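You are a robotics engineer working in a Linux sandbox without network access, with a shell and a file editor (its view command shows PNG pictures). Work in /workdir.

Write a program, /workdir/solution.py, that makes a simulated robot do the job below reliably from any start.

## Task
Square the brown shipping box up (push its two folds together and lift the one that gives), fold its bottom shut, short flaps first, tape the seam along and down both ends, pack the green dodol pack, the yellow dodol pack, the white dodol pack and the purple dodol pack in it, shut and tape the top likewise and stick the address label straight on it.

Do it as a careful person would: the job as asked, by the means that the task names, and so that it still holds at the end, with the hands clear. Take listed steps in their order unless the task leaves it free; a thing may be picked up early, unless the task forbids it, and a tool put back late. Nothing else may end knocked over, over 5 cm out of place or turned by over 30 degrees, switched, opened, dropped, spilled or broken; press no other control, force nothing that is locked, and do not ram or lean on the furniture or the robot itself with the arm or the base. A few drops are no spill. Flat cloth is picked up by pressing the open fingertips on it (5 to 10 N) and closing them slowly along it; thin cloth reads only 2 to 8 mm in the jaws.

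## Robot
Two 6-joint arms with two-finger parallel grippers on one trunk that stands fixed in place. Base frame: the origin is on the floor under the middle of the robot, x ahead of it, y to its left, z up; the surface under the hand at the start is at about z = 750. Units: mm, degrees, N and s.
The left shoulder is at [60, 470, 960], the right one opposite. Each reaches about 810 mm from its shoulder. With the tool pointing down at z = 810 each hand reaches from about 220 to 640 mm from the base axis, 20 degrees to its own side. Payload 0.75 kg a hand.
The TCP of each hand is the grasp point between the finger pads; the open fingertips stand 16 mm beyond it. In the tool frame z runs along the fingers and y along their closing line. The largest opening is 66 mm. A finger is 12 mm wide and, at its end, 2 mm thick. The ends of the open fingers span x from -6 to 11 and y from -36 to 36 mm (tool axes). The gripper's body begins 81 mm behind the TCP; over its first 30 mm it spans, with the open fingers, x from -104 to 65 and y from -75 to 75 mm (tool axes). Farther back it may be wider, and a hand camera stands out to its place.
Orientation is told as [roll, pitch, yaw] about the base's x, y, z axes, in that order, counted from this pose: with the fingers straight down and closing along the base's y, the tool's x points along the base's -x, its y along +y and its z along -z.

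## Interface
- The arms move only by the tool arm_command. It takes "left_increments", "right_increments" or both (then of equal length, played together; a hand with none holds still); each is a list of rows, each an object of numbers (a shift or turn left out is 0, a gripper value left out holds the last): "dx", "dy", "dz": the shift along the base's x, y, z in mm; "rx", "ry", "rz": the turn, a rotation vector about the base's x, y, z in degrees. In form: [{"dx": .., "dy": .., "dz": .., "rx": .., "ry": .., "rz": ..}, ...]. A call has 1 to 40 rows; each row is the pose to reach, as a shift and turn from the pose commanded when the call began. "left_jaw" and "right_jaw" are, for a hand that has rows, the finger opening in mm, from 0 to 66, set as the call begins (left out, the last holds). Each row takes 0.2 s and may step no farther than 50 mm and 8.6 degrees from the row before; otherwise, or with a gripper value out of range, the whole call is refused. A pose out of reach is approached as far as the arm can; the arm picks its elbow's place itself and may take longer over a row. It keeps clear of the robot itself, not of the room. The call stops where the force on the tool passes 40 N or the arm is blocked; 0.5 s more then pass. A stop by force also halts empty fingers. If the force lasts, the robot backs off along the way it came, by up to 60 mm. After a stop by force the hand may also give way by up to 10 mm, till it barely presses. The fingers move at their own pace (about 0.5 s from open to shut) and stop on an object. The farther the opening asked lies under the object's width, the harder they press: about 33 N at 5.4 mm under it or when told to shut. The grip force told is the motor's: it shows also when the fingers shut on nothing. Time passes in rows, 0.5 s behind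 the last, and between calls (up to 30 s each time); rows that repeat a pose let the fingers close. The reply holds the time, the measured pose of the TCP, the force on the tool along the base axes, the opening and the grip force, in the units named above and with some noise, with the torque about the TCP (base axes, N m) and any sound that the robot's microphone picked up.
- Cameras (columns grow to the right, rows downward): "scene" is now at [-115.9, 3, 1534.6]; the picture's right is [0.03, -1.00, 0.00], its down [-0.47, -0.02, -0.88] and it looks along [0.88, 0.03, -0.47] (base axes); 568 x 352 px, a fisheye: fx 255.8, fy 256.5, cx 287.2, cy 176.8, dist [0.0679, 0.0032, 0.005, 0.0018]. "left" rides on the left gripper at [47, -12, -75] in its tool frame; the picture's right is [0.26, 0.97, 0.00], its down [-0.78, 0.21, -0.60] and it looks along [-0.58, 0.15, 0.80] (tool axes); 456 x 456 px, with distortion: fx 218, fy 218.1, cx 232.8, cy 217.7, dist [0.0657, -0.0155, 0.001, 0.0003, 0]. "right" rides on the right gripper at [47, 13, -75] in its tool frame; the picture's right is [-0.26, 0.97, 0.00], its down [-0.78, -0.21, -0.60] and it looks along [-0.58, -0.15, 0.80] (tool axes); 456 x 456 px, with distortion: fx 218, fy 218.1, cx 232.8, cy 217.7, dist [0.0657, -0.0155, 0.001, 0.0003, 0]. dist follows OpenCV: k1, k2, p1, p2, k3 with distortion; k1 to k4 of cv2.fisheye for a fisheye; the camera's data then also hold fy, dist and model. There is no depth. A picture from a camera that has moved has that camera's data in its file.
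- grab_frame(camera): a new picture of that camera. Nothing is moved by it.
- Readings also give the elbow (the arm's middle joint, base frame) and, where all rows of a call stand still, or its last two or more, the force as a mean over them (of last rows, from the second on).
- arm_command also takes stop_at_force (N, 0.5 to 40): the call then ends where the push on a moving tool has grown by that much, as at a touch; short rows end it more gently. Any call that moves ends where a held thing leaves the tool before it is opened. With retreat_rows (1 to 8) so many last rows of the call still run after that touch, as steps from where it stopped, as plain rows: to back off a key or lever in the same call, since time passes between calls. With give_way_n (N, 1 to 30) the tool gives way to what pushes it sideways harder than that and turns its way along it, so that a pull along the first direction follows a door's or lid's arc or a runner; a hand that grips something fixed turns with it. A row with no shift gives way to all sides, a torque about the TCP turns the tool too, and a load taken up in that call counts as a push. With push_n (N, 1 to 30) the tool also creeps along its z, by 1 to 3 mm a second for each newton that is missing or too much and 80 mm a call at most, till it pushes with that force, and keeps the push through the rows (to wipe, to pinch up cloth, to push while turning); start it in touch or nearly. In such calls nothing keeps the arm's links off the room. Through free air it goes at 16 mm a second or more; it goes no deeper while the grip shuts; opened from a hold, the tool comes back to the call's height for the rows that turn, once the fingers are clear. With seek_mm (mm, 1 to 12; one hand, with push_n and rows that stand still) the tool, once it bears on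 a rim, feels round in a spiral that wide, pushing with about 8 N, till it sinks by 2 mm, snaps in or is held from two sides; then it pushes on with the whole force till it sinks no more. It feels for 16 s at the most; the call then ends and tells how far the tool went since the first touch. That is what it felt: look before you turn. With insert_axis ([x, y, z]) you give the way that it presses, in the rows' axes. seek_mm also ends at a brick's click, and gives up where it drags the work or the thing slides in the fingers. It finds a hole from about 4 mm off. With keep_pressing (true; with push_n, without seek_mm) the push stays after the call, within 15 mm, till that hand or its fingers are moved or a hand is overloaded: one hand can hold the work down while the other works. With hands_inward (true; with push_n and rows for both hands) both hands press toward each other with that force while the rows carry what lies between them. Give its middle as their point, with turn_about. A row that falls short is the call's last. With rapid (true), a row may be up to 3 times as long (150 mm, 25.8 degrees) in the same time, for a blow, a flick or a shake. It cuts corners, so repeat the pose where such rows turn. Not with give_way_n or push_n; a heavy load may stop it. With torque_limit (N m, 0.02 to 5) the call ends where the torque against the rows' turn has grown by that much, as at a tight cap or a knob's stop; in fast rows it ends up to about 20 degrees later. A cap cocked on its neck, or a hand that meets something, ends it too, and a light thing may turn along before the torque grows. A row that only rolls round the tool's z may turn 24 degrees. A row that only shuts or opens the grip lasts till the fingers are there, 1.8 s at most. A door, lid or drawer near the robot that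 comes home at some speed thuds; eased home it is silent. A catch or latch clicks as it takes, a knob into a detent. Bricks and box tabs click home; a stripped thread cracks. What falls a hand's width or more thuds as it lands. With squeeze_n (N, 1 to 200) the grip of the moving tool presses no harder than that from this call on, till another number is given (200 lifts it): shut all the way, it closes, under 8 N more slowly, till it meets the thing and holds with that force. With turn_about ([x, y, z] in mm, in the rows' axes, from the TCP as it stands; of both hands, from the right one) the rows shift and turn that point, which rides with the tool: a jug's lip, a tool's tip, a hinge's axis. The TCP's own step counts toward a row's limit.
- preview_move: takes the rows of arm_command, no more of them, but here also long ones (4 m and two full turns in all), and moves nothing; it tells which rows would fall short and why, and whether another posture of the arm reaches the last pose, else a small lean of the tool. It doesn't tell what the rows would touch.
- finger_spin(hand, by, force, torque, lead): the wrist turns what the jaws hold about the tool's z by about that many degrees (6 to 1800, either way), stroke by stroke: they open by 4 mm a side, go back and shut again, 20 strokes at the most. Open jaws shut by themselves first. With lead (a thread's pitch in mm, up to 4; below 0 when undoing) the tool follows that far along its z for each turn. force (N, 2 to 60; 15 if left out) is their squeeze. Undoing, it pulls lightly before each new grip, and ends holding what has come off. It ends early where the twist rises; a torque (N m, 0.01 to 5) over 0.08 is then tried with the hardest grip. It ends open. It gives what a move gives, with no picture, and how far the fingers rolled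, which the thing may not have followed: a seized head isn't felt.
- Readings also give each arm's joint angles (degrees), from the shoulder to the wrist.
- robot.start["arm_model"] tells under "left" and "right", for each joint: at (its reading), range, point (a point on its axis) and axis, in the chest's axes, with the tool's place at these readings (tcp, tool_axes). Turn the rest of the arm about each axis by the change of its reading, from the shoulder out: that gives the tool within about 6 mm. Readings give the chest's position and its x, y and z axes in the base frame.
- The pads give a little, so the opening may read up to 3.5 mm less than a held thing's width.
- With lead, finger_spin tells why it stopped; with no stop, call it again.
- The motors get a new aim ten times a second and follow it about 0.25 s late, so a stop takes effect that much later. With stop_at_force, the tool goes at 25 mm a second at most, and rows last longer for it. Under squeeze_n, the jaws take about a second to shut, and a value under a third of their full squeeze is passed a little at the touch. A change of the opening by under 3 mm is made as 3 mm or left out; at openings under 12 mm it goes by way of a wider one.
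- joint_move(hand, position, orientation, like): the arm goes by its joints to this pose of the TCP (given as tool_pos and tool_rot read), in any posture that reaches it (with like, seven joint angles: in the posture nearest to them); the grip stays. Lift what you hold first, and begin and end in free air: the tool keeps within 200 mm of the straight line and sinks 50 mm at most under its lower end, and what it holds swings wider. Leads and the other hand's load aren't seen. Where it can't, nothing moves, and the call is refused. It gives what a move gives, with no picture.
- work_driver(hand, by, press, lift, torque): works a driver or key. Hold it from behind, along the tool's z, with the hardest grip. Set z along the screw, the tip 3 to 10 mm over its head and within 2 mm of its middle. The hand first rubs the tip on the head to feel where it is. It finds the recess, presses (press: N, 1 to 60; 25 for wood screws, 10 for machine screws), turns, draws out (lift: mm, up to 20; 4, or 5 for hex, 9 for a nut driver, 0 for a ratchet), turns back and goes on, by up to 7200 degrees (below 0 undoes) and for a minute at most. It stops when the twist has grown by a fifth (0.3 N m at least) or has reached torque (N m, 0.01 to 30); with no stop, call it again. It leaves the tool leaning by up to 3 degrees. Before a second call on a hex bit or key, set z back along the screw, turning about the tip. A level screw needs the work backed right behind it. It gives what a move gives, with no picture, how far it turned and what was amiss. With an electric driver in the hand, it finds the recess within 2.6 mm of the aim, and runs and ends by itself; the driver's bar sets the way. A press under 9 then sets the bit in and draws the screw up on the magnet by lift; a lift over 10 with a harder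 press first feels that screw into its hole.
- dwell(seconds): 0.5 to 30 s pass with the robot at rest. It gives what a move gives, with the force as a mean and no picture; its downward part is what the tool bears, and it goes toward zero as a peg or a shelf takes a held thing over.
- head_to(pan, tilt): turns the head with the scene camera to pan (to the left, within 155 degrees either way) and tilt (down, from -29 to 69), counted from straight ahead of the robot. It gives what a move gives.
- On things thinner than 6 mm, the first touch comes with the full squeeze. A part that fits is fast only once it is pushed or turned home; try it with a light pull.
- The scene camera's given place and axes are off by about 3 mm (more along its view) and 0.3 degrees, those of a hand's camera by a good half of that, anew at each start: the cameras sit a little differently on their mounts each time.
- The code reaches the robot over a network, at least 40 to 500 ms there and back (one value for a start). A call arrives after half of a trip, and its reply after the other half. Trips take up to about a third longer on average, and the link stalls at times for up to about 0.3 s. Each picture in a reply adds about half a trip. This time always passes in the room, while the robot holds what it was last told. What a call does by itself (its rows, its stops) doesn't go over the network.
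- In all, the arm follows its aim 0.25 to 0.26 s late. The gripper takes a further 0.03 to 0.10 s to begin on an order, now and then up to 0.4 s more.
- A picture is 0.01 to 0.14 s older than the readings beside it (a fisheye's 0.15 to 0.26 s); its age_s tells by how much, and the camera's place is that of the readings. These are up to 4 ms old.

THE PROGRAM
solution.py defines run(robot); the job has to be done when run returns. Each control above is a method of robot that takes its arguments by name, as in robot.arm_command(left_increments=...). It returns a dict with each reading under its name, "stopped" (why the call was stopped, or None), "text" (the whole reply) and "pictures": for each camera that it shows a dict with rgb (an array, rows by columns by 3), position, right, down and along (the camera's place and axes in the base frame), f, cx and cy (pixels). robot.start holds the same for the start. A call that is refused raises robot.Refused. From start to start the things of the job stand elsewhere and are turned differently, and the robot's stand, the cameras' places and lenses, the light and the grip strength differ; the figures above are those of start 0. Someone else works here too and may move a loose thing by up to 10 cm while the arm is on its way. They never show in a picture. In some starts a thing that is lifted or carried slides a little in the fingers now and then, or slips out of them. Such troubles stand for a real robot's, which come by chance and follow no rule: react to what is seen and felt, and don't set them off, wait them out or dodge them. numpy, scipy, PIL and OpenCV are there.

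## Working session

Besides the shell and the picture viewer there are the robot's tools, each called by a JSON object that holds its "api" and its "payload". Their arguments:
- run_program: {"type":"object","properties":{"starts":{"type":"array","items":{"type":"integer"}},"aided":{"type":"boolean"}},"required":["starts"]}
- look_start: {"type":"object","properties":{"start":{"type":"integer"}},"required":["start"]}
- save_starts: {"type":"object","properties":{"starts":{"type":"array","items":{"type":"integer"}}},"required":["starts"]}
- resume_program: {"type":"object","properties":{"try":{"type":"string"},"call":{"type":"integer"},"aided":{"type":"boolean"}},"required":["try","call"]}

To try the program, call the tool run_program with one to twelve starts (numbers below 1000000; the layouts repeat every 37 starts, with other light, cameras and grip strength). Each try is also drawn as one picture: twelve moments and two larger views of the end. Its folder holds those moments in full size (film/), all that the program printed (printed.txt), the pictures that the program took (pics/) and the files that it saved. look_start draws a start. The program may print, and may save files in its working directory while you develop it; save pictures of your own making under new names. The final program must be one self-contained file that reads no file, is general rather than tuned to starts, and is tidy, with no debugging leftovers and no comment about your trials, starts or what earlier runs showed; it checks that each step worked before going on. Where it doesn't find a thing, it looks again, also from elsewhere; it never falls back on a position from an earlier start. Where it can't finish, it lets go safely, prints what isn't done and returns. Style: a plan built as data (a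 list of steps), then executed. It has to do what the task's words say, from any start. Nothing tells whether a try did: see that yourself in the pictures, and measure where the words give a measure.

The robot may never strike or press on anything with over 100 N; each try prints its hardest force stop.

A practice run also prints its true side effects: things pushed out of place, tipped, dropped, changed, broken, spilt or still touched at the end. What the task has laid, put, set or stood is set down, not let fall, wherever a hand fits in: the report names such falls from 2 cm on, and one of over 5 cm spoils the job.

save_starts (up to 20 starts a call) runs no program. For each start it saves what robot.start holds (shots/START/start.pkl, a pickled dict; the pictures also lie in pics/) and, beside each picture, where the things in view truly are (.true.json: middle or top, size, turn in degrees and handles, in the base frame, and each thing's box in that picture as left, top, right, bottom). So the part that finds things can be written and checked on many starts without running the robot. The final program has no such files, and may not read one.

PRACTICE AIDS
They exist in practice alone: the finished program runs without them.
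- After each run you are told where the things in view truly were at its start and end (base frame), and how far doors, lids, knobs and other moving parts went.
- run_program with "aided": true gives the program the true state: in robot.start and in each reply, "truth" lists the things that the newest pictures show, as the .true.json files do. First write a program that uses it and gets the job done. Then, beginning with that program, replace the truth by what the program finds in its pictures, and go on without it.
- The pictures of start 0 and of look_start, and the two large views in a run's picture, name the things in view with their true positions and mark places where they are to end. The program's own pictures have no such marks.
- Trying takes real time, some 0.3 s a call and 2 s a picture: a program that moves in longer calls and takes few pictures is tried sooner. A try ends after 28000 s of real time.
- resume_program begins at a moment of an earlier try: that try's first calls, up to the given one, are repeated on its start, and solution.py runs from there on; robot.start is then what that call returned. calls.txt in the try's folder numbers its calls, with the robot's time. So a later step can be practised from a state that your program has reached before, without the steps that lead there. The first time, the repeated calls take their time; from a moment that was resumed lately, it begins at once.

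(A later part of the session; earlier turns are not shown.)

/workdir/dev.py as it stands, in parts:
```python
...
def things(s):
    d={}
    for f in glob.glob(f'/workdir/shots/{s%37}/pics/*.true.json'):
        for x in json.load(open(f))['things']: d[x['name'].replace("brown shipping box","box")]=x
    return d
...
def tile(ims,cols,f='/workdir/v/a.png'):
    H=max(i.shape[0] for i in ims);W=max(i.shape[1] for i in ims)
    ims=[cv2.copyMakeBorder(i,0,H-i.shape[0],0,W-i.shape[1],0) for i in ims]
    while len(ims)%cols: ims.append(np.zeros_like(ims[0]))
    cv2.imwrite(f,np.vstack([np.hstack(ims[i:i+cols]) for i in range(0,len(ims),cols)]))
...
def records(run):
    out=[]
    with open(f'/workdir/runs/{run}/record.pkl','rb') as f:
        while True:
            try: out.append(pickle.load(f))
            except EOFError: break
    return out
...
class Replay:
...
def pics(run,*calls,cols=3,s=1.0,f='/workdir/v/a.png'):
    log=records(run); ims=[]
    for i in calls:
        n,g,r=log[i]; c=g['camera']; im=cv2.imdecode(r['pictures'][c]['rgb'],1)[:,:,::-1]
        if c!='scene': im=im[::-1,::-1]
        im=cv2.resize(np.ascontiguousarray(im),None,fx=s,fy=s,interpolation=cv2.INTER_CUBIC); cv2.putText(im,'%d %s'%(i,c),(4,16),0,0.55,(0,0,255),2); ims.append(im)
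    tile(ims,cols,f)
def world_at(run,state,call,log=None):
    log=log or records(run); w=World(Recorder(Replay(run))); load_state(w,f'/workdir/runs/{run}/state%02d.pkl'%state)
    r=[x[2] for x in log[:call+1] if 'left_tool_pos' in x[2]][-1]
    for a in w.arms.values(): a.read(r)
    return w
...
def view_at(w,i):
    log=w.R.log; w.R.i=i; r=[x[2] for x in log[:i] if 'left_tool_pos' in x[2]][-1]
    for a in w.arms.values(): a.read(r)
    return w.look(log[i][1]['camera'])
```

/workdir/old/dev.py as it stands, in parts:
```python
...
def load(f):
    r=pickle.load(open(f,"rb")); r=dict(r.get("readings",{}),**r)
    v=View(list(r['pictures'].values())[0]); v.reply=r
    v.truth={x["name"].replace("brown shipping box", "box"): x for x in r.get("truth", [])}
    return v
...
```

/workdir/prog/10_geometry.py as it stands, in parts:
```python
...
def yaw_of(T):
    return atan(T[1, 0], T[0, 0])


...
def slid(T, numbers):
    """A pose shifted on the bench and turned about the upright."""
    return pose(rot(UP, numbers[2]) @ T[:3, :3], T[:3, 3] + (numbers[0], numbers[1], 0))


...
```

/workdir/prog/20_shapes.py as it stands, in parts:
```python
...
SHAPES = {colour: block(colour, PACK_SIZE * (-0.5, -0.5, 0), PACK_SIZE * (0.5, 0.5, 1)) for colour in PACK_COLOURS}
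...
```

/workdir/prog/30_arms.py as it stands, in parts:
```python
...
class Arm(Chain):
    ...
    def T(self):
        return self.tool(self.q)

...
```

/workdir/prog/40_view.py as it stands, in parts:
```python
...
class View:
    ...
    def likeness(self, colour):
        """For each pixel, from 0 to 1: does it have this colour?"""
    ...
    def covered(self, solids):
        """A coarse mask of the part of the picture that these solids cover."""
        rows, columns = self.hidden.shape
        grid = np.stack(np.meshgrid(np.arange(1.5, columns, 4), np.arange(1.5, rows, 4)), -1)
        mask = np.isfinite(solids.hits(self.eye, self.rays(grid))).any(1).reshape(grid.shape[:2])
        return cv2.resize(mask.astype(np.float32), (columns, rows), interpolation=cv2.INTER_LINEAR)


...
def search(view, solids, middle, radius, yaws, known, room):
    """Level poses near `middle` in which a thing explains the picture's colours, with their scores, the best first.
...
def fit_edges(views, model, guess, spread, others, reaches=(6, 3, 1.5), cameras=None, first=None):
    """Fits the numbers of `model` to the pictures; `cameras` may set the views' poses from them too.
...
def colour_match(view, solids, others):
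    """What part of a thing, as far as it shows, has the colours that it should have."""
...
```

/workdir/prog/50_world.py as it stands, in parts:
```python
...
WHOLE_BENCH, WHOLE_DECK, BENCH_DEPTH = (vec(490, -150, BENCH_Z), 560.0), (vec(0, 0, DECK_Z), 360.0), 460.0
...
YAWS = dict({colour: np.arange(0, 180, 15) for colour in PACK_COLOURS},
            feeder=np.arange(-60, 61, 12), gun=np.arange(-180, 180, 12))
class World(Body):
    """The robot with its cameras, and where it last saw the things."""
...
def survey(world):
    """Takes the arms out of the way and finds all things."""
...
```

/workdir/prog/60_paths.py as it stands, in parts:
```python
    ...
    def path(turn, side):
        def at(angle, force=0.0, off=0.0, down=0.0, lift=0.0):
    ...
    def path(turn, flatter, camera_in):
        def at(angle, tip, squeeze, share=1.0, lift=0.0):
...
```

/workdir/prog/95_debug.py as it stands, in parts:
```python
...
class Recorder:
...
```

View /workdir/v/a.png

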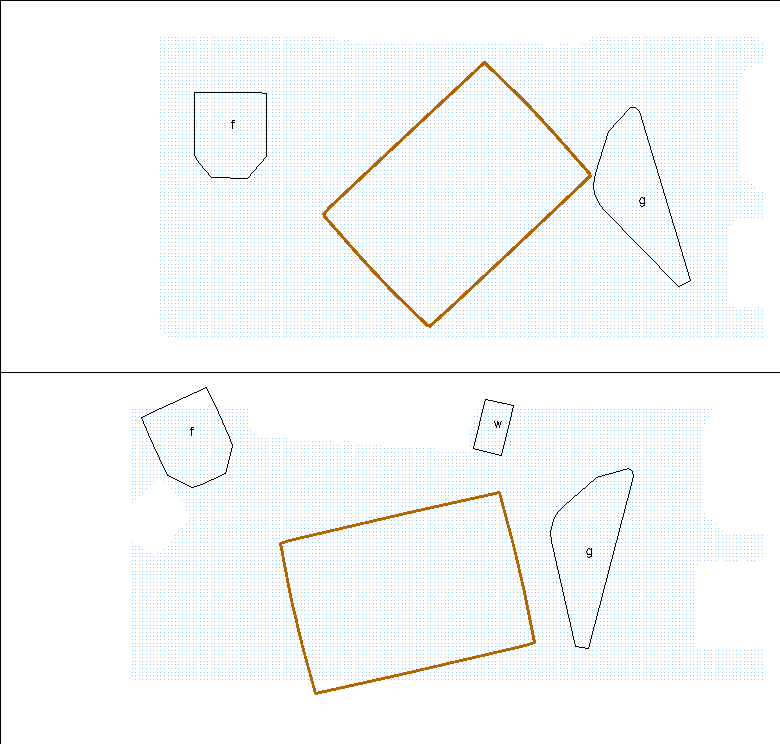

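```bash
cd /workdir; cat > t13.py <<'E'
from dev import *
log=records('104_start44')
sc=[i for i,(n,g,r) in enumerate(log) if n=='grab_frame' and g['camera']=='scene']
print(sc)
pics('104_start44',sc[0],sc[-1],cols=1,s=2)
for st in (1,2):
    w=world_at('104_start44',st,100)
    print({n:(T[:2,3].round(),round(yaw_of(T))) for n,T in w.places.items()})
E
python3 t13.py; cat prog/40_view.py
```

```text
[6, 7, 50, 106, 112, 113, 118, 119, 124, 125, 130, 131, 136, 137, 142, 143, 148, 149]
{'feeder': (array([702., 209.]), 25), 'gun': (array([ 504., -454.]), -8), 'green': (array([410., 209.]), -4), 'purple': (array([569., 149.]), 78), 'yellow': (array([374., 124.]), 7), 'white': (array([ 717., -301.]), 167)}
{'feeder': (array([694., 205.]), 25), 'gun': (array([ 496., -457.]), -7), 'green': (array([404., 207.]), -5), 'purple': (array([562., 146.]), 78), 'yellow': (array([368., 121.]), 6), 'white': (array([ 711., -302.]), 169)}
# ---------------------------------------------------------------- pictures

BENCH_RGB = vec(95, 135, 168)
# Hue, its tolerance, and the ranges of saturation and brightness, once the bench's blue is made BENCH_RGB.
COLOURS = {"bench": (-127, 35, (0.2, 9), (25, 999)), "card": (60, 28, (0.1, 0.85), (35, 999)),
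           "tape": (58, 18, (0.3, 9), (20, 999)), "red": (26, 18, (0.35, 9), (25, 999)),
           "green": (148, 40, (0.25, 9), (25, 999)), "yellow": (86, 17, (0.26, 9), (45, 999)),
           "purple": (-56, 35, (0.25, 9), (25, 999)), "white": (0, 999, (-9, 0.26), (135, 999)),
           "slate": (0, 999, (-9, 0.27), (-99, 128)), "black": (0, 999, (-9, 0.3), (-99, 85)),
           "deck": (0, 999, (-9, 0.27), (-99, 165))}


def between(values, low, high, soft):
    return np.clip(np.minimum(values - low, high - values) / soft + 0.5, 0, 1)


def sample(image, pixels):
    """The image's values between its pixels."""
    flat = np.clip(pixels, -9, 9999).reshape(-1, 2).astype(np.float32)
    grid = np.resize(flat, (len(flat) // 1000 + 1, 1000, 2))
    values = cv2.remap(image, grid[..., 0], grid[..., 1], cv2.INTER_LINEAR, borderMode=cv2.BORDER_REPLICATE)
    return values.reshape((-1,) + image.shape[2:])[:len(flat)].reshape(pixels.shape[:-1] + image.shape[2:])


class View:
    """A picture with the lens and the pose (camera to base) it was taken with."""

    def __init__(self, picture, gains=np.ones(3)):
        axes = np.column_stack([picture["right"], picture["down"], picture["along"]])
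        self.T = pose(Rotation.from_matrix(axes).as_matrix(), picture["position"])
        self.f, self.c = vec(picture["f"], picture["fy"]), vec(picture["cx"], picture["cy"])
        self.dist, self.fisheye = np.asarray(picture["dist"], float), picture["model"] == "fisheye"
        rgb = cv2.GaussianBlur(np.asarray(picture["rgb"], np.float32), (0, 0), 0.6)
        blue = rgb[(rgb[..., 2] > 1.35 * rgb[..., 0]) & (rgb[..., 1] > 1.15 * rgb[..., 0]) & (rgb[..., 2] > 60)]
        self.gains = BENCH_RGB / np.median(blue, 0) if len(blue) > 6000 else gains
        self.rgb = rgb * self.gains.astype(np.float32)
        # What is overexposed has no colour of its own.
        burnt = np.clip((rgb.min(-1, keepdims=True) - 215) / 30, 0, 1)
        r, g, b = np.moveaxis(self.rgb * (1 - burnt) + 255 * burnt, -1, 0)
        self.brightness = (r + g + b) / 3
        self.hue = np.degrees(np.arctan2((r + g) / 2 - b, r - g))
        self.saturation = np.hypot((r + g) / 2 - b, r - g) / (self.brightness + 15)
        self.hidden = np.zeros(r.shape, np.float32)
        self.maps = {}

    @property
    def eye(self):
        return self.T[:3, 3]

    def likeness(self, colour):
        """For each pixel, from 0 to 1: does it have this colour?"""
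        if colour not in self.maps:
            hue, tolerance, saturation, brightness = COLOURS[colour]
            self.maps[colour] = (between(wrap(self.hue - hue), -tolerance, tolerance, 12)
                                 * between(self.saturation, *saturation, 0.12)
                                 * between(self.brightness, *brightness, 30))
        return self.maps[colour]

    def project(self, points):
        """Where points show; far outside the picture if they are behind the camera."""
        x, y, z = np.moveaxis(apply(inv(self.T), points), -1, 0)
        k = self.dist
        if self.fisheye:
            r = np.hypot(x, y) + 1e-9
            t = np.arctan2(r, z)
            s = t * (1 + k[0] * t ** 2 + k[1] * t ** 4 + k[2] * t ** 6 + k[3] * t ** 8) / r
            u, v = x * s, y * s
        else:
            x, y = x / np.maximum(z, 1e-3), y / np.maximum(z, 1e-3)
            r2 = np.minimum(x * x + y * y, 3.0)
            s = 1 + k[0] * r2 + k[1] * r2 ** 2 + k[4] * r2 ** 3
            u = x * s + 2 * k[2] * x * y + k[3] * (r2 + 2 * x * x)
            v = y * s + k[2] * (r2 + 2 * y * y) + 2 * k[3] * x * y
        return np.stack([u, v], -1) * self.f + self.c

    def rays(self, pixels):
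        """Unit directions, in the base frame, that these pixels look along."""
        K = np.array([[self.f[0], 0, self.c[0]], [0, self.f[1], self.c[1]], [0, 0, 1]])
        undistort = cv2.fisheye.undistortPoints if self.fisheye else cv2.undistortPoints
        xy = undistort(np.reshape(pixels, (-1, 1, 2)).astype(float), K, self.dist).reshape(-1, 2)
        d = np.c_[xy, np.ones(len(xy))] @ self.T[:3, :3].T
        return d / np.linalg.norm(d, axis=1, keepdims=True)

    def shows(self, pixels, border=3):
        """Whether these pixels are in the picture and free of the robot."""
        size = np.array(self.hidden.shape[::-1])
        return ((pixels >= border) & (pixels < size - 1 - border)).all(-1) & (sample(self.hidden, pixels) < 0.5)

    def covered(self, solids):
        """A coarse mask of the part of the picture that these solids cover."""
        rows, columns = self.hidden.shape
        grid = np.stack(np.meshgrid(np.arange(1.5, columns, 4), np.arange(1.5, rows, 4)), -1)
        mask = np.isfinite(solids.hits(self.eye, self.rays(grid))).any(1).reshape(grid.shape[:2])
        return cv2.resize(mask.astype(np.float32), (columns, rows), interpolation=cv2.INTER_LINEAR)


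def tape_shows(view, lid, points):
    """Whether, at all these points in the lid's frame, a strip stands out from the card on both sides of it."""
    across = np.add.outer((0, -40, 40), range(-6, 7, 2))[..., None] * Y
    pixels = view.project(apply(lid, points[:, None, None] + across))
    colours = np.ma.array(np.log(sample(view.rgb, pixels) + 5), mask=np.repeat(~view.shows(pixels)[..., None], 3, -1))
    strip, *flanks = np.moveaxis(np.ma.median(colours, axis=2), 1, 0)
    change = np.ma.array([strip - flank for flank in flanks])
    contrast = ((change - 0.6 * change.mean(-1, keepdims=True)) ** 2).sum(-1).min(0) ** 0.5
    return bool((contrast.filled(0) > 0.065).all())


def share_of(view, colour, points):
    """What part of these points, as far as they show, has this colour."""
    pixels = view.project(points)
    shown = view.shows(pixels)
    return sample(view.likeness(colour), pixels)[shown].sum() / max(shown.sum(), len(points) / 4)


def camera_pose(arm, eye, target, roll):
    """The tool pose whose camera stands at `eye` and has `target` in the part of its picture free of the fingers."""
    z = unit(target - eye)
    y = unit(cross(z, cross(unit(target - arm.shoulder + 150 * UP), z) + 0.3 * cross(UP, z)))
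    R = np.column_stack([cross(y, z), y, z]) @ rot(UP, roll) @ rot(X, -20)
    return pose(R, eye) @ inv(CAMERA_IN_TOOL[arm.hand])


# ---------------------------------------------------------------- finding known shapes in pictures

def search(view, solids, middle, radius, yaws, known, room):
    """Level poses near `middle` in which a thing explains the picture's colours, with their scores, the best first.

    `known` masks what other things cover.
    """
    points = solids.points(40)
    height, size = points[:, 2].mean(), np.linalg.norm(points - UP * points[:, 2].mean(), axis=1).max()
    pitch, ground = max(2.5, size / 32, radius / 140), "deck" if middle[2] > DECK_Z - 1 else "bench"

    def grid(half):
        steps = np.arange(-math.ceil(half / pitch), math.ceil(half / pitch) + 1) * pitch
        return middle + np.stack(np.meshgrid(steps, steps, height, indexing="ij"), -1)[:, :, 0]

    plane, patch = grid(radius + 1.5 * size), grid(1.5 * size)
    pixels = view.project(plane)
    free = view.shows(pixels) * (1 - sample(known, pixels))
    colours = [colour for colour in dict.fromkeys(solids.colours) if colour in COLOURS]
    maps = {c: ((sample(view.likeness(c), pixels) - 0.35) * free).astype(np.float32) for c in colours + [ground]}
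    scores = []
    for yaw in yaws:
        depth = solids.at(level(*middle, yaw)).hits(view.eye, (patch - view.eye).reshape(-1, 3))
        seen = np.where(np.isfinite(depth.min(1)), np.array(solids.colours)[depth.argmin(1)], "")
        seen = seen.reshape(patch.shape[:2])
        inside = (seen != "").astype(np.float32)
        ring = cv2.dilate(inside, np.ones((7, 7))) - inside
        inside, ring = inside / inside.sum(), ring / ring.sum()
        scores.append(cv2.filter2D(maps[ground], -1, 0.4 * ring - inside) + sum(
            cv2.filter2D(maps[c], -1, inside * (seen == c) - 0.6 * ring / len(colours)) for c in colours))
    score, turn = np.max(scores, 0), np.argmax(scores, 0)
    allowed = np.linalg.norm(plane[..., :2] - middle[:2], axis=-1) <= radius
    allowed[allowed] = np.abs(room.distance(plane[allowed] - height * UP)) < 12
    found = []
    while allowed.any() and len(found) < 5:
        best = np.unravel_index(np.argmax(np.where(allowed, score, -9)), score.shape)
        found.append((score[best], level(*plane[best][:2], middle[2], yaws[turn[best]])))
        allowed &= np.linalg.norm(plane - plane[best], axis=-1) > size
    return found


def edge_samples(solids, view):
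    """Places along all edges, a few pixels apart: which solid, where on it, and the way the edge runs."""
    index, local, run = [], [], []
    for i, size in enumerate(solids.sizes):
        pitch = max(2.0, norm(solids.middles[i] - view.eye) / view.f[0] * (2.0 if view.fisheye else 6.0))
        lines = [(axis, np.insert(signs, axis, 0.0)) for axis in range(3)
                 for signs in itertools.product((-1.0, 1.0), repeat=2)]
        if solids.rounds[i]:
            eye = (view.eye - solids.middles[i]) @ solids.axes[i]
            grazing = [atan(eye[1], eye[0]) + s * acos(size[0] / math.hypot(eye[0], eye[1])) for s in (-1, 1)]
            lines = [(2, vec(cos(a), sin(a), 0)) for a in grazing]
            a = np.linspace(0, 2 * math.pi, math.ceil(2 * math.pi * size[0] / pitch), endpoint=False)
            for end in (-1, 1):
                local.append(np.c_[np.cos(a), np.sin(a), np.full(len(a), end)])
                run.append(np.c_[-np.sin(a), np.cos(a), 0 * a])
        for axis, centre in lines:
            count = int(2 * size[axis] / pitch)
            local.append(centre + np.outer((np.arange(count) + 0.5) / max(count, 1) * 2 - 1, np.eye(3)[axis]))
            run.append(np.tile(np.eye(3)[axis], (count, 1)))
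        index += [i] * (sum(map(len, local)) - len(index))
    return np.array(index), np.concatenate(local), np.einsum("nij,nj->ni", solids.axes[index], np.concatenate(run))


def outline(view, solids, others):
    """The edge samples at which the picture should change colour, their outward normals and both colours."""
    index, local, run = edge_samples(solids, view)
    points = solids.place(index, local)
    pixels = view.project(points)
    normals = (view.project(points + run) - pixels) @ ((0, -1), (1, 0))
    normals /= np.linalg.norm(normals, axis=1, keepdims=True) + 1e-9
    keep = view.shows(pixels + 3 * normals) & view.shows(pixels - 3 * normals)
    index, local, points, pixels, normals = (a[keep] for a in (index, local, points, pixels, normals))
    if not len(index):
        return index, local, pixels, normals, index, index
    scene = solids + others
    names = np.array(scene.colours + ["other"])
    depth = scene.hits(view.eye, view.rays(pixels + normals * vec(-2.5, -0.2, 0, 0.2, 2.5)[:, None, None]))
    depth = np.c_[depth, np.full(len(depth), 1e6)].reshape(5, len(index), -1)
    first = names[depth.argmin(-1)]
    own = np.array(solids.colours)[index]
    keep = ((first[0] == first[1]) & (first[3] == first[4]) & ((first[1] == own) != (first[3] == own))
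            & (depth[2].min(-1) > np.linalg.norm(points - view.eye, axis=1) - 3))
    flipped = first[3] == own
    normals[flipped] *= -1
    return tuple(a[keep] for a in (index, local, pixels, normals, own, np.where(flipped, first[1], first[3])))


def match_edges(view, pixels, normals, inner, outer, reach):
    """How far along each normal the expected change of colour lies, and how clear it is (0 where there is none)."""
    steps = np.arange(-reach - 3, reach + 3.1, 0.5)
    lines = pixels[:, None] + normals[:, None] * steps[:, None]
    rgb = sample(view.rgb, lines)
    slope = np.linalg.norm(rgb[:, 2:] - rgb[:, :-2], axis=-1)[:, 4:-4]
    inside, outside = np.zeros(lines.shape[:2]), np.zeros(lines.shape[:2])
    for own, beyond in set(zip(inner, outer)):
        if own in COLOURS and beyond != "robot":
            rows = (inner == own) & (outer == beyond)
            inside[rows] = sample(view.likeness(own), lines[rows])
            outside[rows] = sample(view.likeness(beyond), lines[rows]) if beyond in COLOURS else 0.5 - inside[rows] / 2
            if beyond in ("bench", "deck"):
                inside[rows] = np.maximum(inside[rows], 0.4 - outside[rows])
    fit = (inside[:, :-12] + inside[:, 2:-10]) * (outside[:, 10:-2] + outside[:, 12:]) / 4 * view.shows(lines[:, 6:-6])
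    before, at, after = slope[:, :-2], slope[:, 1:-1], slope[:, 2:]
    clarity = fit * (at >= before) * (at > after) * at / (at + 12) * (at > 5)
    rows, best = np.arange(len(pixels)), (clarity * (1 - 0.4 * np.abs(steps[6:-6]) / reach)).argmax(1)
    peak = (before - after)[rows, best] / np.minimum((before - 2 * at + after)[rows, best], -1e-6) / 4
    return steps[6:-6][best] + np.clip(peak, -0.25, 0.25), clarity[rows, best]


def fit_edges(views, model, guess, spread, others, reaches=(6, 3, 1.5), cameras=None, first=None):
    """Fits the numbers of `model` to the pictures; `cameras` may set the views' poses from them too.

    Gives the numbers and, for each view, how many edge samples it should show and how many of them fit.
    """
    numbers, spread = np.array(guess if first is None else first, float), np.array(spread, float)

    def build(numbers):
        if cameras:
            cameras(numbers)
        return model(numbers)

    for reach in reaches:
        solids, matches = build(numbers), []
        for view in views:
            index, local, pixels, normals, inner, outer = outline(view, solids, others)
            shift, clarity = match_edges(view, pixels, normals, inner, outer, reach)
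            telling = np.isin(inner, list(COLOURS)) & np.isin(outer, list(COLOURS))
            matches.append((view, index, local, pixels + normals * shift[:, None], normals, clarity, telling))

        def misses(numbers):
            solids = build(numbers)
            return [((view.project(solids.place(index, local)) - target) * normals).sum(1)
                    for view, index, local, target, normals, _, _ in matches]

        clarity = np.concatenate([match[5] for match in matches])
        miss = np.concatenate(misses(numbers))
        slopes = np.array([np.concatenate(misses(numbers + 0.05 * e)) - miss for e in np.eye(len(numbers))]).T / 0.05
        change = np.zeros(len(numbers))
        for scale in np.geomspace(reach, max(0.4, reach / 4), 6):
            weights = 4 * clarity * (clarity > 0.08) / (1 + ((miss + slopes @ change) / scale) ** 2) ** 1.5
            change = -np.linalg.solve(slopes.T * weights @ slopes + np.diag(spread ** -2.0),
                                      slopes.T @ (weights * miss) + (numbers - guess) / spread ** 2)
        numbers = numbers + change
    return numbers, np.array([(match[6].sum(), ((np.abs(miss) < 1) & (match[5] > 0.08) & match[6]).sum())
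                              for match, miss in zip(matches, misses(numbers))])


def colour_match(view, solids, others):
    """What part of a thing, as far as it shows, has the colours that it should have."""
    inside = np.array(list(itertools.product((-0.7, -0.25, 0.25, 0.7), repeat=3)))
    points = solids.place(np.arange(len(solids.sizes)).repeat(len(inside)), np.tile(inside, (len(solids.sizes), 1)))
    pixels, first = view.project(points), (solids + others).hits(view.eye, points - view.eye).argmin(1)
    seen = np.array(solids.colours + [""] * len(others.colours))[first]
    shown = view.shows(pixels) & np.isin(seen, list(COLOURS))
    matching = sum(sample(view.likeness(c), pixels)[shown & (seen == c)].sum() for c in set(seen[shown]))
    return matching / max(shown.sum(), 8)


def locate(views, shaped, loose, area, yaws, things, room):
    """How well and where a thing shows in the first view, refined in all of them; a score of 0 if it does not show.

    `shaped` gives its solids from the changes of its creases, which are as uncertain as `loose` says.
    """
    view, solids, found = views[0], shaped(0 * loose), [(0.0, None, None)]
    known, rough = view.covered(things), []
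    for score, T in search(view, solids, *area, yaws, known, room):
        if score > 0.2:
            rough += search(view, solids, T[:3, 3], 25, yaw_of(T) + np.arange(-12, 13, 3), known, room)[:1]
    for score, T in rough:
        stayed = norm(T[:3, 3] - area[0]) < 20
        if score > (0.65 if len(loose) and not stayed else 0.33):
            spread = np.r_[10, 10, 10, loose]
            reaches = (6, 6, 4, 2, 1.5) if len(loose) else (4, 2, 1.5) if view.fisheye else (9, 4, 2)
            numbers, counts = fit_edges(views, lambda p: shaped(p[3:]).at(slid(T, p)), 0 * spread, spread,
                                        things + room, reaches)
            expected, fitting = counts.sum(0)
            T, change = slid(T, numbers), numbers[3:]
            needed = 0.4 if not len(loose) else 0.5 if stayed else 0.62
            if (fitting >= max(12, needed * expected)
                    and (stayed or colour_match(view, shaped(change).at(T), things) > 0.45)):
                found.append((score + fitting / expected, T, change))
    return max(found, key=lambda option: option[0])
```

View /workdir/v/a.png

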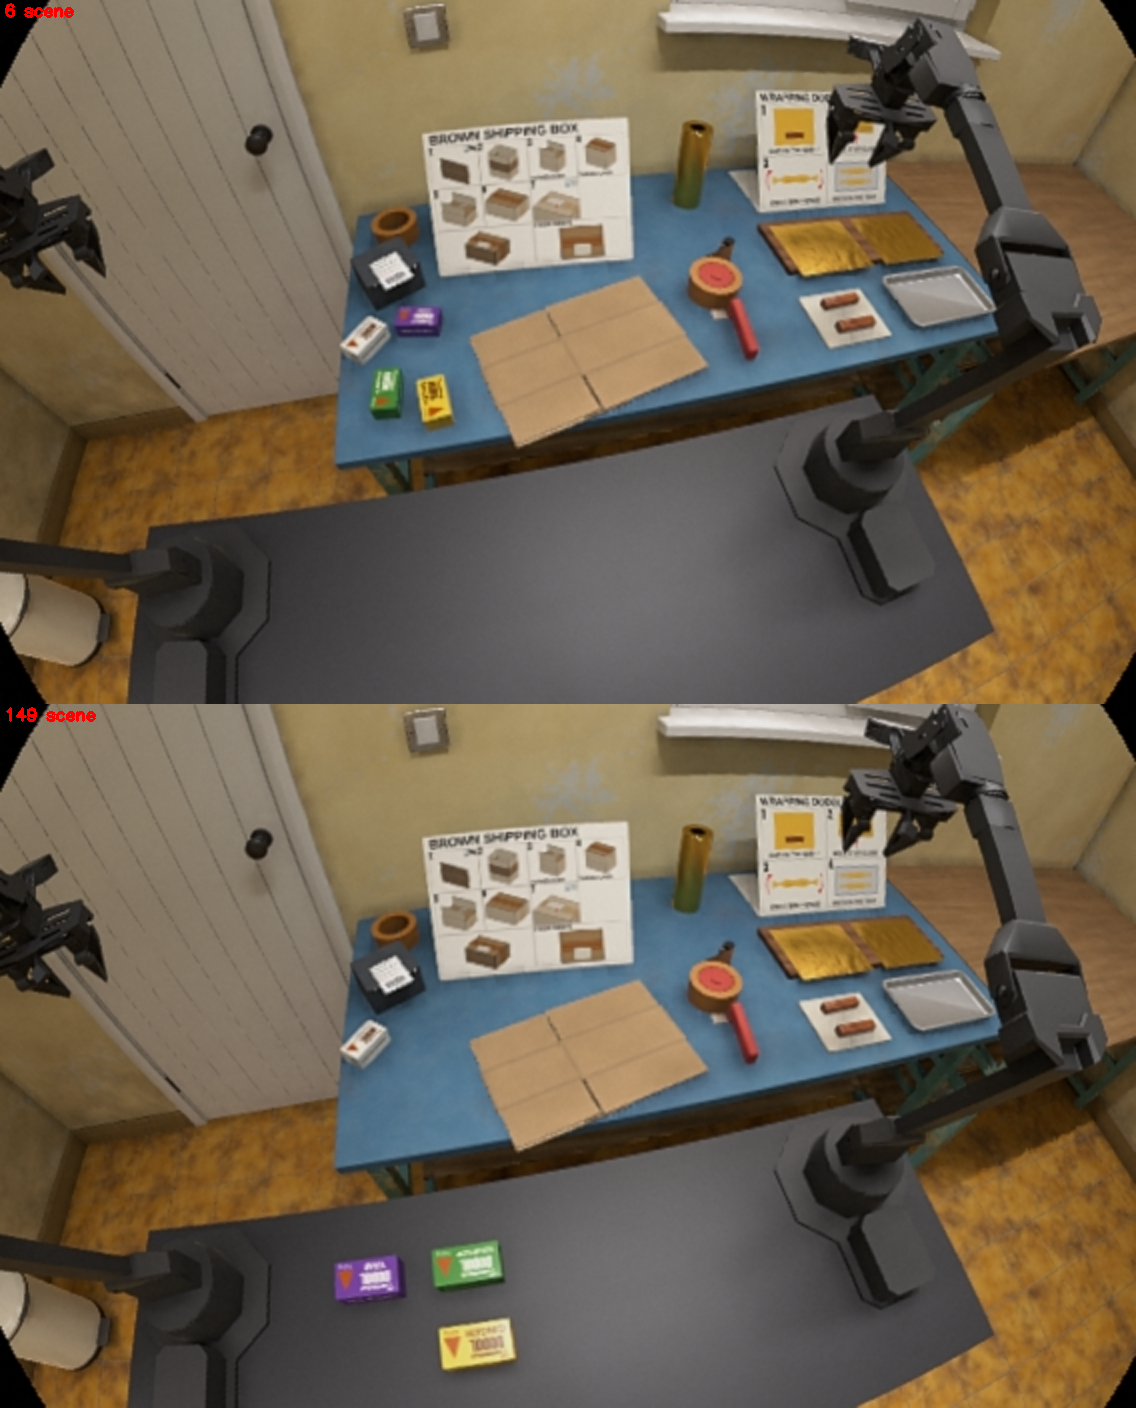

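```bash
cd /workdir; cat > t13.py <<'E'
from dev import *
print({k:(np.round(v['centre']),v['yaw']) for k,v in things(7).items() if 'dodol' in k})
R=Replay('104_start44'); w=World(Recorder(R)); survey(w); w.R=R
v=view_at(w,6)
S=SHAPES['white']; th=w.things('white'); known=v.covered(th)
for area in (WHOLE_BENCH,):
  for sc,T in search(v,S,*area,YAWS['white'],known,w.room):
    s2,T=search(v,S,T[:3,3],25,yaw_of(T)+np.arange(-12,13,3),known,w.room)[0]
    n,c=fit_edges([v],lambda p:S.at(slid(T,p)),np.zeros(3),(10,10,10),th+w.room,(4,2,1.5)); T=slid(T,n)
    print(round(sc,2),round(s2,2),T[:3,3],round(yaw_of(T)),c,round(colour_match(v,S.at(T),th),2))
print(w.near_edge,w.bench.middles,w.bench.sizes)
a=cv2.resize(np.uint8(255*v.likeness('white')),None,fx=2,fy=2); cv2.imwrite('v/a.png',a[150:500,300:1000])
E
python3 t13.py; ls shots | wc -l; ls runs | wc -l; ls runs/*/record.pkl | wc -l; du -sh runs; df -h . | tail -1
```

```text
{'green dodol pack': (array([404., 206., 768.]), 175.0), 'yellow dodol pack': (array([367., 120., 768.]), -174.0), 'white dodol pack': (array([538., 252., 768.]), 139.0), 'purple dodol pack': (array([562., 144., 768.]), 77.0)}
0.97 0.82 [ 420.2 -665.6  750. ] 0 [[36 15]] 0.78
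0.9 0.87 [ 716.9 -301.   750. ] 167 [[20 12]] 1.0
0.88 0.86 [749.4  80.5 750. ] 1 [[14  9]] 1.0
0.85 0.74 [545.7 245.7 750. ] 0 [[38 13]] 0.86
0.78 0.77 [ 718.4 -301.5  750. ] 167 [[20 12]] 1.0
288.0 [[ 744.  -595.5  725. ]] [[456.  904.5  25. ]]
37
166
99
6.5G	runs
/dev/vda        252G  8.6G   73G  11% /
```

View /workdir/v/a.png

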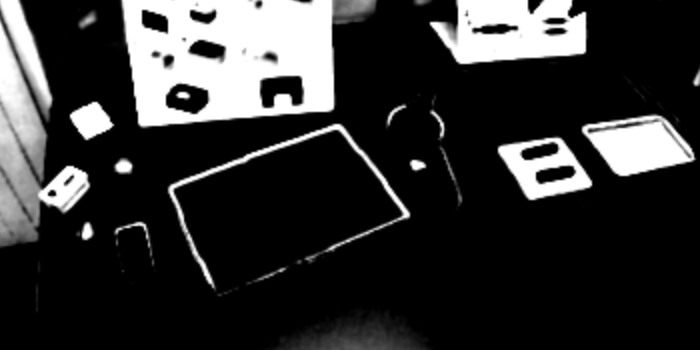

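{"api": "save_starts", "payload": {"starts": [1000,1001,1002,1003,1004,1005,1006,1007,1008,1009,1010,1011,1012,1013,1014,1015,1016,1017,1018,1019]}}

```text
shots/1000: start.pkl, pics/000_scene.true.json, pics/000_right.true.json, pics/000_left.true.json
shots/1001: start.pkl, pics/000_scene.true.json, pics/000_right.true.json, pics/000_left.true.json
shots/1002: start.pkl, pics/000_scene.true.json, pics/000_right.true.json, pics/000_left.true.json
shots/1003: start.pkl, pics/000_scene.true.json, pics/000_right.true.json, pics/000_left.true.json
shots/1004: start.pkl, pics/000_scene.true.json, pics/000_right.true.json, pics/000_left.true.json
shots/1005: start.pkl, pics/000_scene.true.json, pics/000_right.true.json, pics/000_left.true.json
shots/1006: start.pkl, pics/000_scene.true.json, pics/000_right.true.json, pics/000_left.true.json
shots/1007: start.pkl, pics/000_scene.true.json, pics/000_right.true.json, pics/000_left.true.json
shots/1008: start.pkl, pics/000_scene.true.json, pics/000_right.true.json, pics/000_left.true.json
shots/1009: start.pkl, pics/000_scene.true.json, pics/000_right.true.json, pics/000_left.true.json
shots/1010: start.pkl, pics/000_scene.true.json, pics/000_right.true.json, pics/000_left.true.json
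shots/1011: start.pkl, pics/000_scene.true.json, pics/000_right.true.json, pics/000_left.true.json
shots/1012: start.pkl, pics/000_scene.true.json, pics/000_right.true.json, pics/000_left.true.json
shots/1013: start.pkl, pics/000_scene.true.json, pics/000_right.true.json, pics/000_left.true.json
shots/1014: start.pkl, pics/000_scene.true.json, pics/000_right.true.json, pics/000_left.true.json
shots/1015: start.pkl, pics/000_scene.true.json, pics/000_right.true.json, pics/000_left.true.json
shots/1016: start.pkl, pics/000_scene.true.json, pics/000_right.true.json, pics/000_left.true.json
shots/1017: start.pkl, pics/000_scene.true.json, pics/000_right.true.json, pics/000_left.true.json
shots/1018: start.pkl, pics/000_scene.true.json, pics/000_right.true.json, pics/000_left.true.json
shots/1019: start.pkl, pics/000_scene.true.json, pics/000_right.true.json, pics/000_left.true.json
```

```bash
cd /workdir; cat t12.py | head -40; cat tables.json | head -c 600
```

```text
from dev import *
def show(run,*calls):
    log=records(run); w=World(Recorder(Replay(run)))
    with open(f'runs/{run}/state03.pkl','rb') as f: _,state,_=Unpickler(f).load()
    vars(w).update(state); TRUTH.clear()
    for i,(n,a,r) in enumerate(log[:max(calls)+1]):
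        TRUTH.update({x["name"].replace("brown shipping box","box"):dict(x,call=i) for x in r.get("truth",[])})
        if i in calls:
            for x in w.arms.values(): x.read(r)
            T,sq,fl=true_box(); S=box_solids(sq,OPEN,OPEN).at(T)
            c=S.middles[:4]; low=c[np.argmin(c[:,2])]; xa=T[:3,0]*np.sign(-T[1,0]); xa[2]=0; xa=unit(xa); F=pose(np.column_stack([xa,cross(UP,xa),UP]),(low[0],low[1],750))
            s=''
            for h in SIDE:
                P=apply(w[h].T,hand_points(w[h].opening)); d=S.distance(P); k=d.argmin()
                s+=' %s tip %s dir %s near %.0f at tool %s F%.0f'%(h[0],apply(inv(F)@w[h].T,TIP).round(),(F[:3,:3].T@w[h].T[:3,2]*10).round(),d[k],hand_points(w[h].opening)[k].round(),norm(np.array(r[h+'_wrist_force'])))
            print(run[:3]+run[9:],i,'sq %.0f tip %.0f'%(sq,np.degrees(np.arcsin(abs(T[2,0])))),s)
show('100_start29',151,152,167,168,184,185,205,206)
show('100_start30',152,153)
show('085_start19',148,149,166,167)
show('100_start31',169,170)
{"0": [280, 210, 529.9569349857163, -561.8127971741678, -13.361059042552213], "1": [280, 310, 480.32221084228235, -429.20378564798364, 21.51022309110887], "2": [230, 160, 477.53086206137436, -584.2302063409601, 6.744999658616916], "3": [280, 260, 553.8057939030215, -479.04878675270805, -14.890459993194076], "4": [280, 260, 547.5923421270055, -525.9848654816722, 14.18621785719776], "5": [230, 260, 443.05244964820474, -476.2092646590068, 6.658448809963669], "6": [280, 210, 502.97695124299076, -552.6387667281405, -13.867213154181481], "7": [280, 310, 488.9426621199651, -437.7625351183822, 10.8875
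```

{"api": "save_starts", "payload": {"starts": [1020,1021,1022,1023,1024,1025,1026,1027,1028,1029,1030,1031,1032,1033,1034,1035,1036,1037,1038,1039]}}

```text
shots/1020: start.pkl, pics/000_scene.true.json, pics/000_right.true.json, pics/000_left.true.json
shots/1021: start.pkl, pics/000_scene.true.json, pics/000_right.true.json, pics/000_left.true.json
shots/1022: start.pkl, pics/000_scene.true.json, pics/000_right.true.json, pics/000_left.true.json
shots/1023: start.pkl, pics/000_scene.true.json, pics/000_right.true.json, pics/000_left.true.json
shots/1024: start.pkl, pics/000_scene.true.json, pics/000_right.true.json, pics/000_left.true.json
shots/1025: start.pkl, pics/000_scene.true.json, pics/000_right.true.json, pics/000_left.true.json
shots/1026: start.pkl, pics/000_scene.true.json, pics/000_right.true.json, pics/000_left.true.json
shots/1027: start.pkl, pics/000_scene.true.json, pics/000_right.true.json, pics/000_left.true.json
shots/1028: start.pkl, pics/000_scene.true.json, pics/000_right.true.json, pics/000_left.true.json
shots/1029: start.pkl, pics/000_scene.true.json, pics/000_right.true.json, pics/000_left.true.json
shots/1030: start.pkl, pics/000_scene.true.json, pics/000_right.true.json, pics/000_left.true.json
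shots/1031: start.pkl, pics/000_scene.true.json, pics/000_right.true.json, pics/000_left.true.json
shots/1032: start.pkl, pics/000_scene.true.json, pics/000_right.true.json, pics/000_left.true.json
shots/1033: start.pkl, pics/000_scene.true.json, pics/000_right.true.json, pics/000_left.true.json
shots/1034: start.pkl, pics/000_scene.true.json, pics/000_right.true.json, pics/000_left.true.json
shots/1035: start.pkl, pics/000_scene.true.json, pics/000_right.true.json, pics/000_left.true.json
shots/1036: start.pkl, pics/000_scene.true.json, pics/000_right.true.json, pics/000_left.true.json
shots/1037: start.pkl, pics/000_scene.true.json, pics/000_right.true.json, pics/000_left.true.json
shots/1038: start.pkl, pics/000_scene.true.json, pics/000_right.true.json, pics/000_left.true.json
shots/1039: start.pkl, pics/000_scene.true.json, pics/000_right.true.json, pics/000_left.true.json
```

{"api": "save_starts", "payload": {"starts": [1040,1041,1042,1043,1044,1045,1046,1047,1048,1049,1050,1051,1052,1053,1054,1055,1056,1057,1058,1059]}}

```text
shots/1040: start.pkl, pics/000_scene.true.json, pics/000_right.true.json, pics/000_left.true.json
shots/1041: start.pkl, pics/000_scene.true.json, pics/000_right.true.json, pics/000_left.true.json
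shots/1042: start.pkl, pics/000_scene.true.json, pics/000_right.true.json, pics/000_left.true.json
shots/1043: start.pkl, pics/000_scene.true.json, pics/000_right.true.json, pics/000_left.true.json
shots/1044: start.pkl, pics/000_scene.true.json, pics/000_right.true.json, pics/000_left.true.json
shots/1045: start.pkl, pics/000_scene.true.json, pics/000_right.true.json, pics/000_left.true.json
shots/1046: start.pkl, pics/000_scene.true.json, pics/000_right.true.json, pics/000_left.true.json
shots/1047: start.pkl, pics/000_scene.true.json, pics/000_right.true.json, pics/000_left.true.json
shots/1048: start.pkl, pics/000_scene.true.json, pics/000_right.true.json, pics/000_left.true.json
shots/1049: start.pkl, pics/000_scene.true.json, pics/000_right.true.json, pics/000_left.true.json
shots/1050: start.pkl, pics/000_scene.true.json, pics/000_right.true.json, pics/000_left.true.json
shots/1051: start.pkl, pics/000_scene.true.json, pics/000_right.true.json, pics/000_left.true.json
shots/1052: start.pkl, pics/000_scene.true.json, pics/000_right.true.json, pics/000_left.true.json
shots/1053: start.pkl, pics/000_scene.true.json, pics/000_right.true.json, pics/000_left.true.json
shots/1054: start.pkl, pics/000_scene.true.json, pics/000_right.true.json, pics/000_left.true.json
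shots/1055: start.pkl, pics/000_scene.true.json, pics/000_right.true.json, pics/000_left.true.json
shots/1056: start.pkl, pics/000_scene.true.json, pics/000_right.true.json, pics/000_left.true.json
shots/1057: start.pkl, pics/000_scene.true.json, pics/000_right.true.json, pics/000_left.true.json
shots/1058: start.pkl, pics/000_scene.true.json, pics/000_right.true.json, pics/000_left.true.json
shots/1059: start.pkl, pics/000_scene.true.json, pics/000_right.true.json, pics/000_left.true.json
```

{"api": "save_starts", "payload": {"starts": [1060,1061,1062,1063,1064,1065,1066,1067,1068,1069,1070,1071,1072,1073]}}

```text
shots/1060: start.pkl, pics/000_scene.true.json, pics/000_right.true.json, pics/000_left.true.json
shots/1061: start.pkl, pics/000_scene.true.json, pics/000_right.true.json, pics/000_left.true.json
shots/1062: start.pkl, pics/000_scene.true.json, pics/000_right.true.json, pics/000_left.true.json
shots/1063: start.pkl, pics/000_scene.true.json, pics/000_right.true.json, pics/000_left.true.json
shots/1064: start.pkl, pics/000_scene.true.json, pics/000_right.true.json, pics/000_left.true.json
shots/1065: start.pkl, pics/000_scene.true.json, pics/000_right.true.json, pics/000_left.true.json
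shots/1066: start.pkl, pics/000_scene.true.json, pics/000_right.true.json, pics/000_left.true.json
shots/1067: start.pkl, pics/000_scene.true.json, pics/000_right.true.json, pics/000_left.true.json
shots/1068: start.pkl, pics/000_scene.true.json, pics/000_right.true.json, pics/000_left.true.json
shots/1069: start.pkl, pics/000_scene.true.json, pics/000_right.true.json, pics/000_left.true.json
shots/1070: start.pkl, pics/000_scene.true.json, pics/000_right.true.json, pics/000_left.true.json
shots/1071: start.pkl, pics/000_scene.true.json, pics/000_right.true.json, pics/000_left.true.json
shots/1072: start.pkl, pics/000_scene.true.json, pics/000_right.true.json, pics/000_left.true.json
shots/1073: start.pkl, pics/000_scene.true.json, pics/000_right.true.json, pics/000_left.true.json
```

```bash
cd /workdir; cat > surv.py <<'E'
# survey pictures: from records of full runs, and from saved starts
from dev import *
def sources():
    out=[]
    for d in sorted(glob.glob('/workdir/runs/*_start*')):
        if os.path.exists(d+'/record.pkl') and os.path.exists(d+'/state01.pkl'): out.append(os.path.basename(d))
    return out
if __name__=='__main__':
    got={}
    for run in sources():
        with open(f'/workdir/runs/{run}/record.pkl','rb') as f:
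            log=[]
            for i in range(12):
                try: log.append(pickle.load(f))
                except EOFError: break
        k=[i for i,(n,g,r) in enumerate(log) if n=='grab_frame' and g['camera']=='scene']
        if not k or log[1][0]!='head_to': continue
        s=int(run.split('start')[1]); got[s]=log[:k[0]+1]
    pickle.dump(got,open('/workdir/v/surveys.pkl','wb')); print(sorted(got))
E
python3 surv.py; python3 -c "
import cv2,numpy as np
from dev import tile
tile([cv2.imread('/workdir/shots/%d/pics/000_scene.png'%s) for s in (1000,1007,1011,1016)],2)"
```

```text
[0, 1, 2, 3, 4, 5, 6, 7, 8, 9, 10, 11, 12, 13, 14, 15, 16, 17, 18, 19, 20, 21, 22, 23, 24, 25, 26, 27, 28, 29, 30, 31, 32, 33, 34, 35, 36, 37, 38, 39, 40, 41, 42, 43, 44, 45, 46, 47, 48, 49, 50]
```

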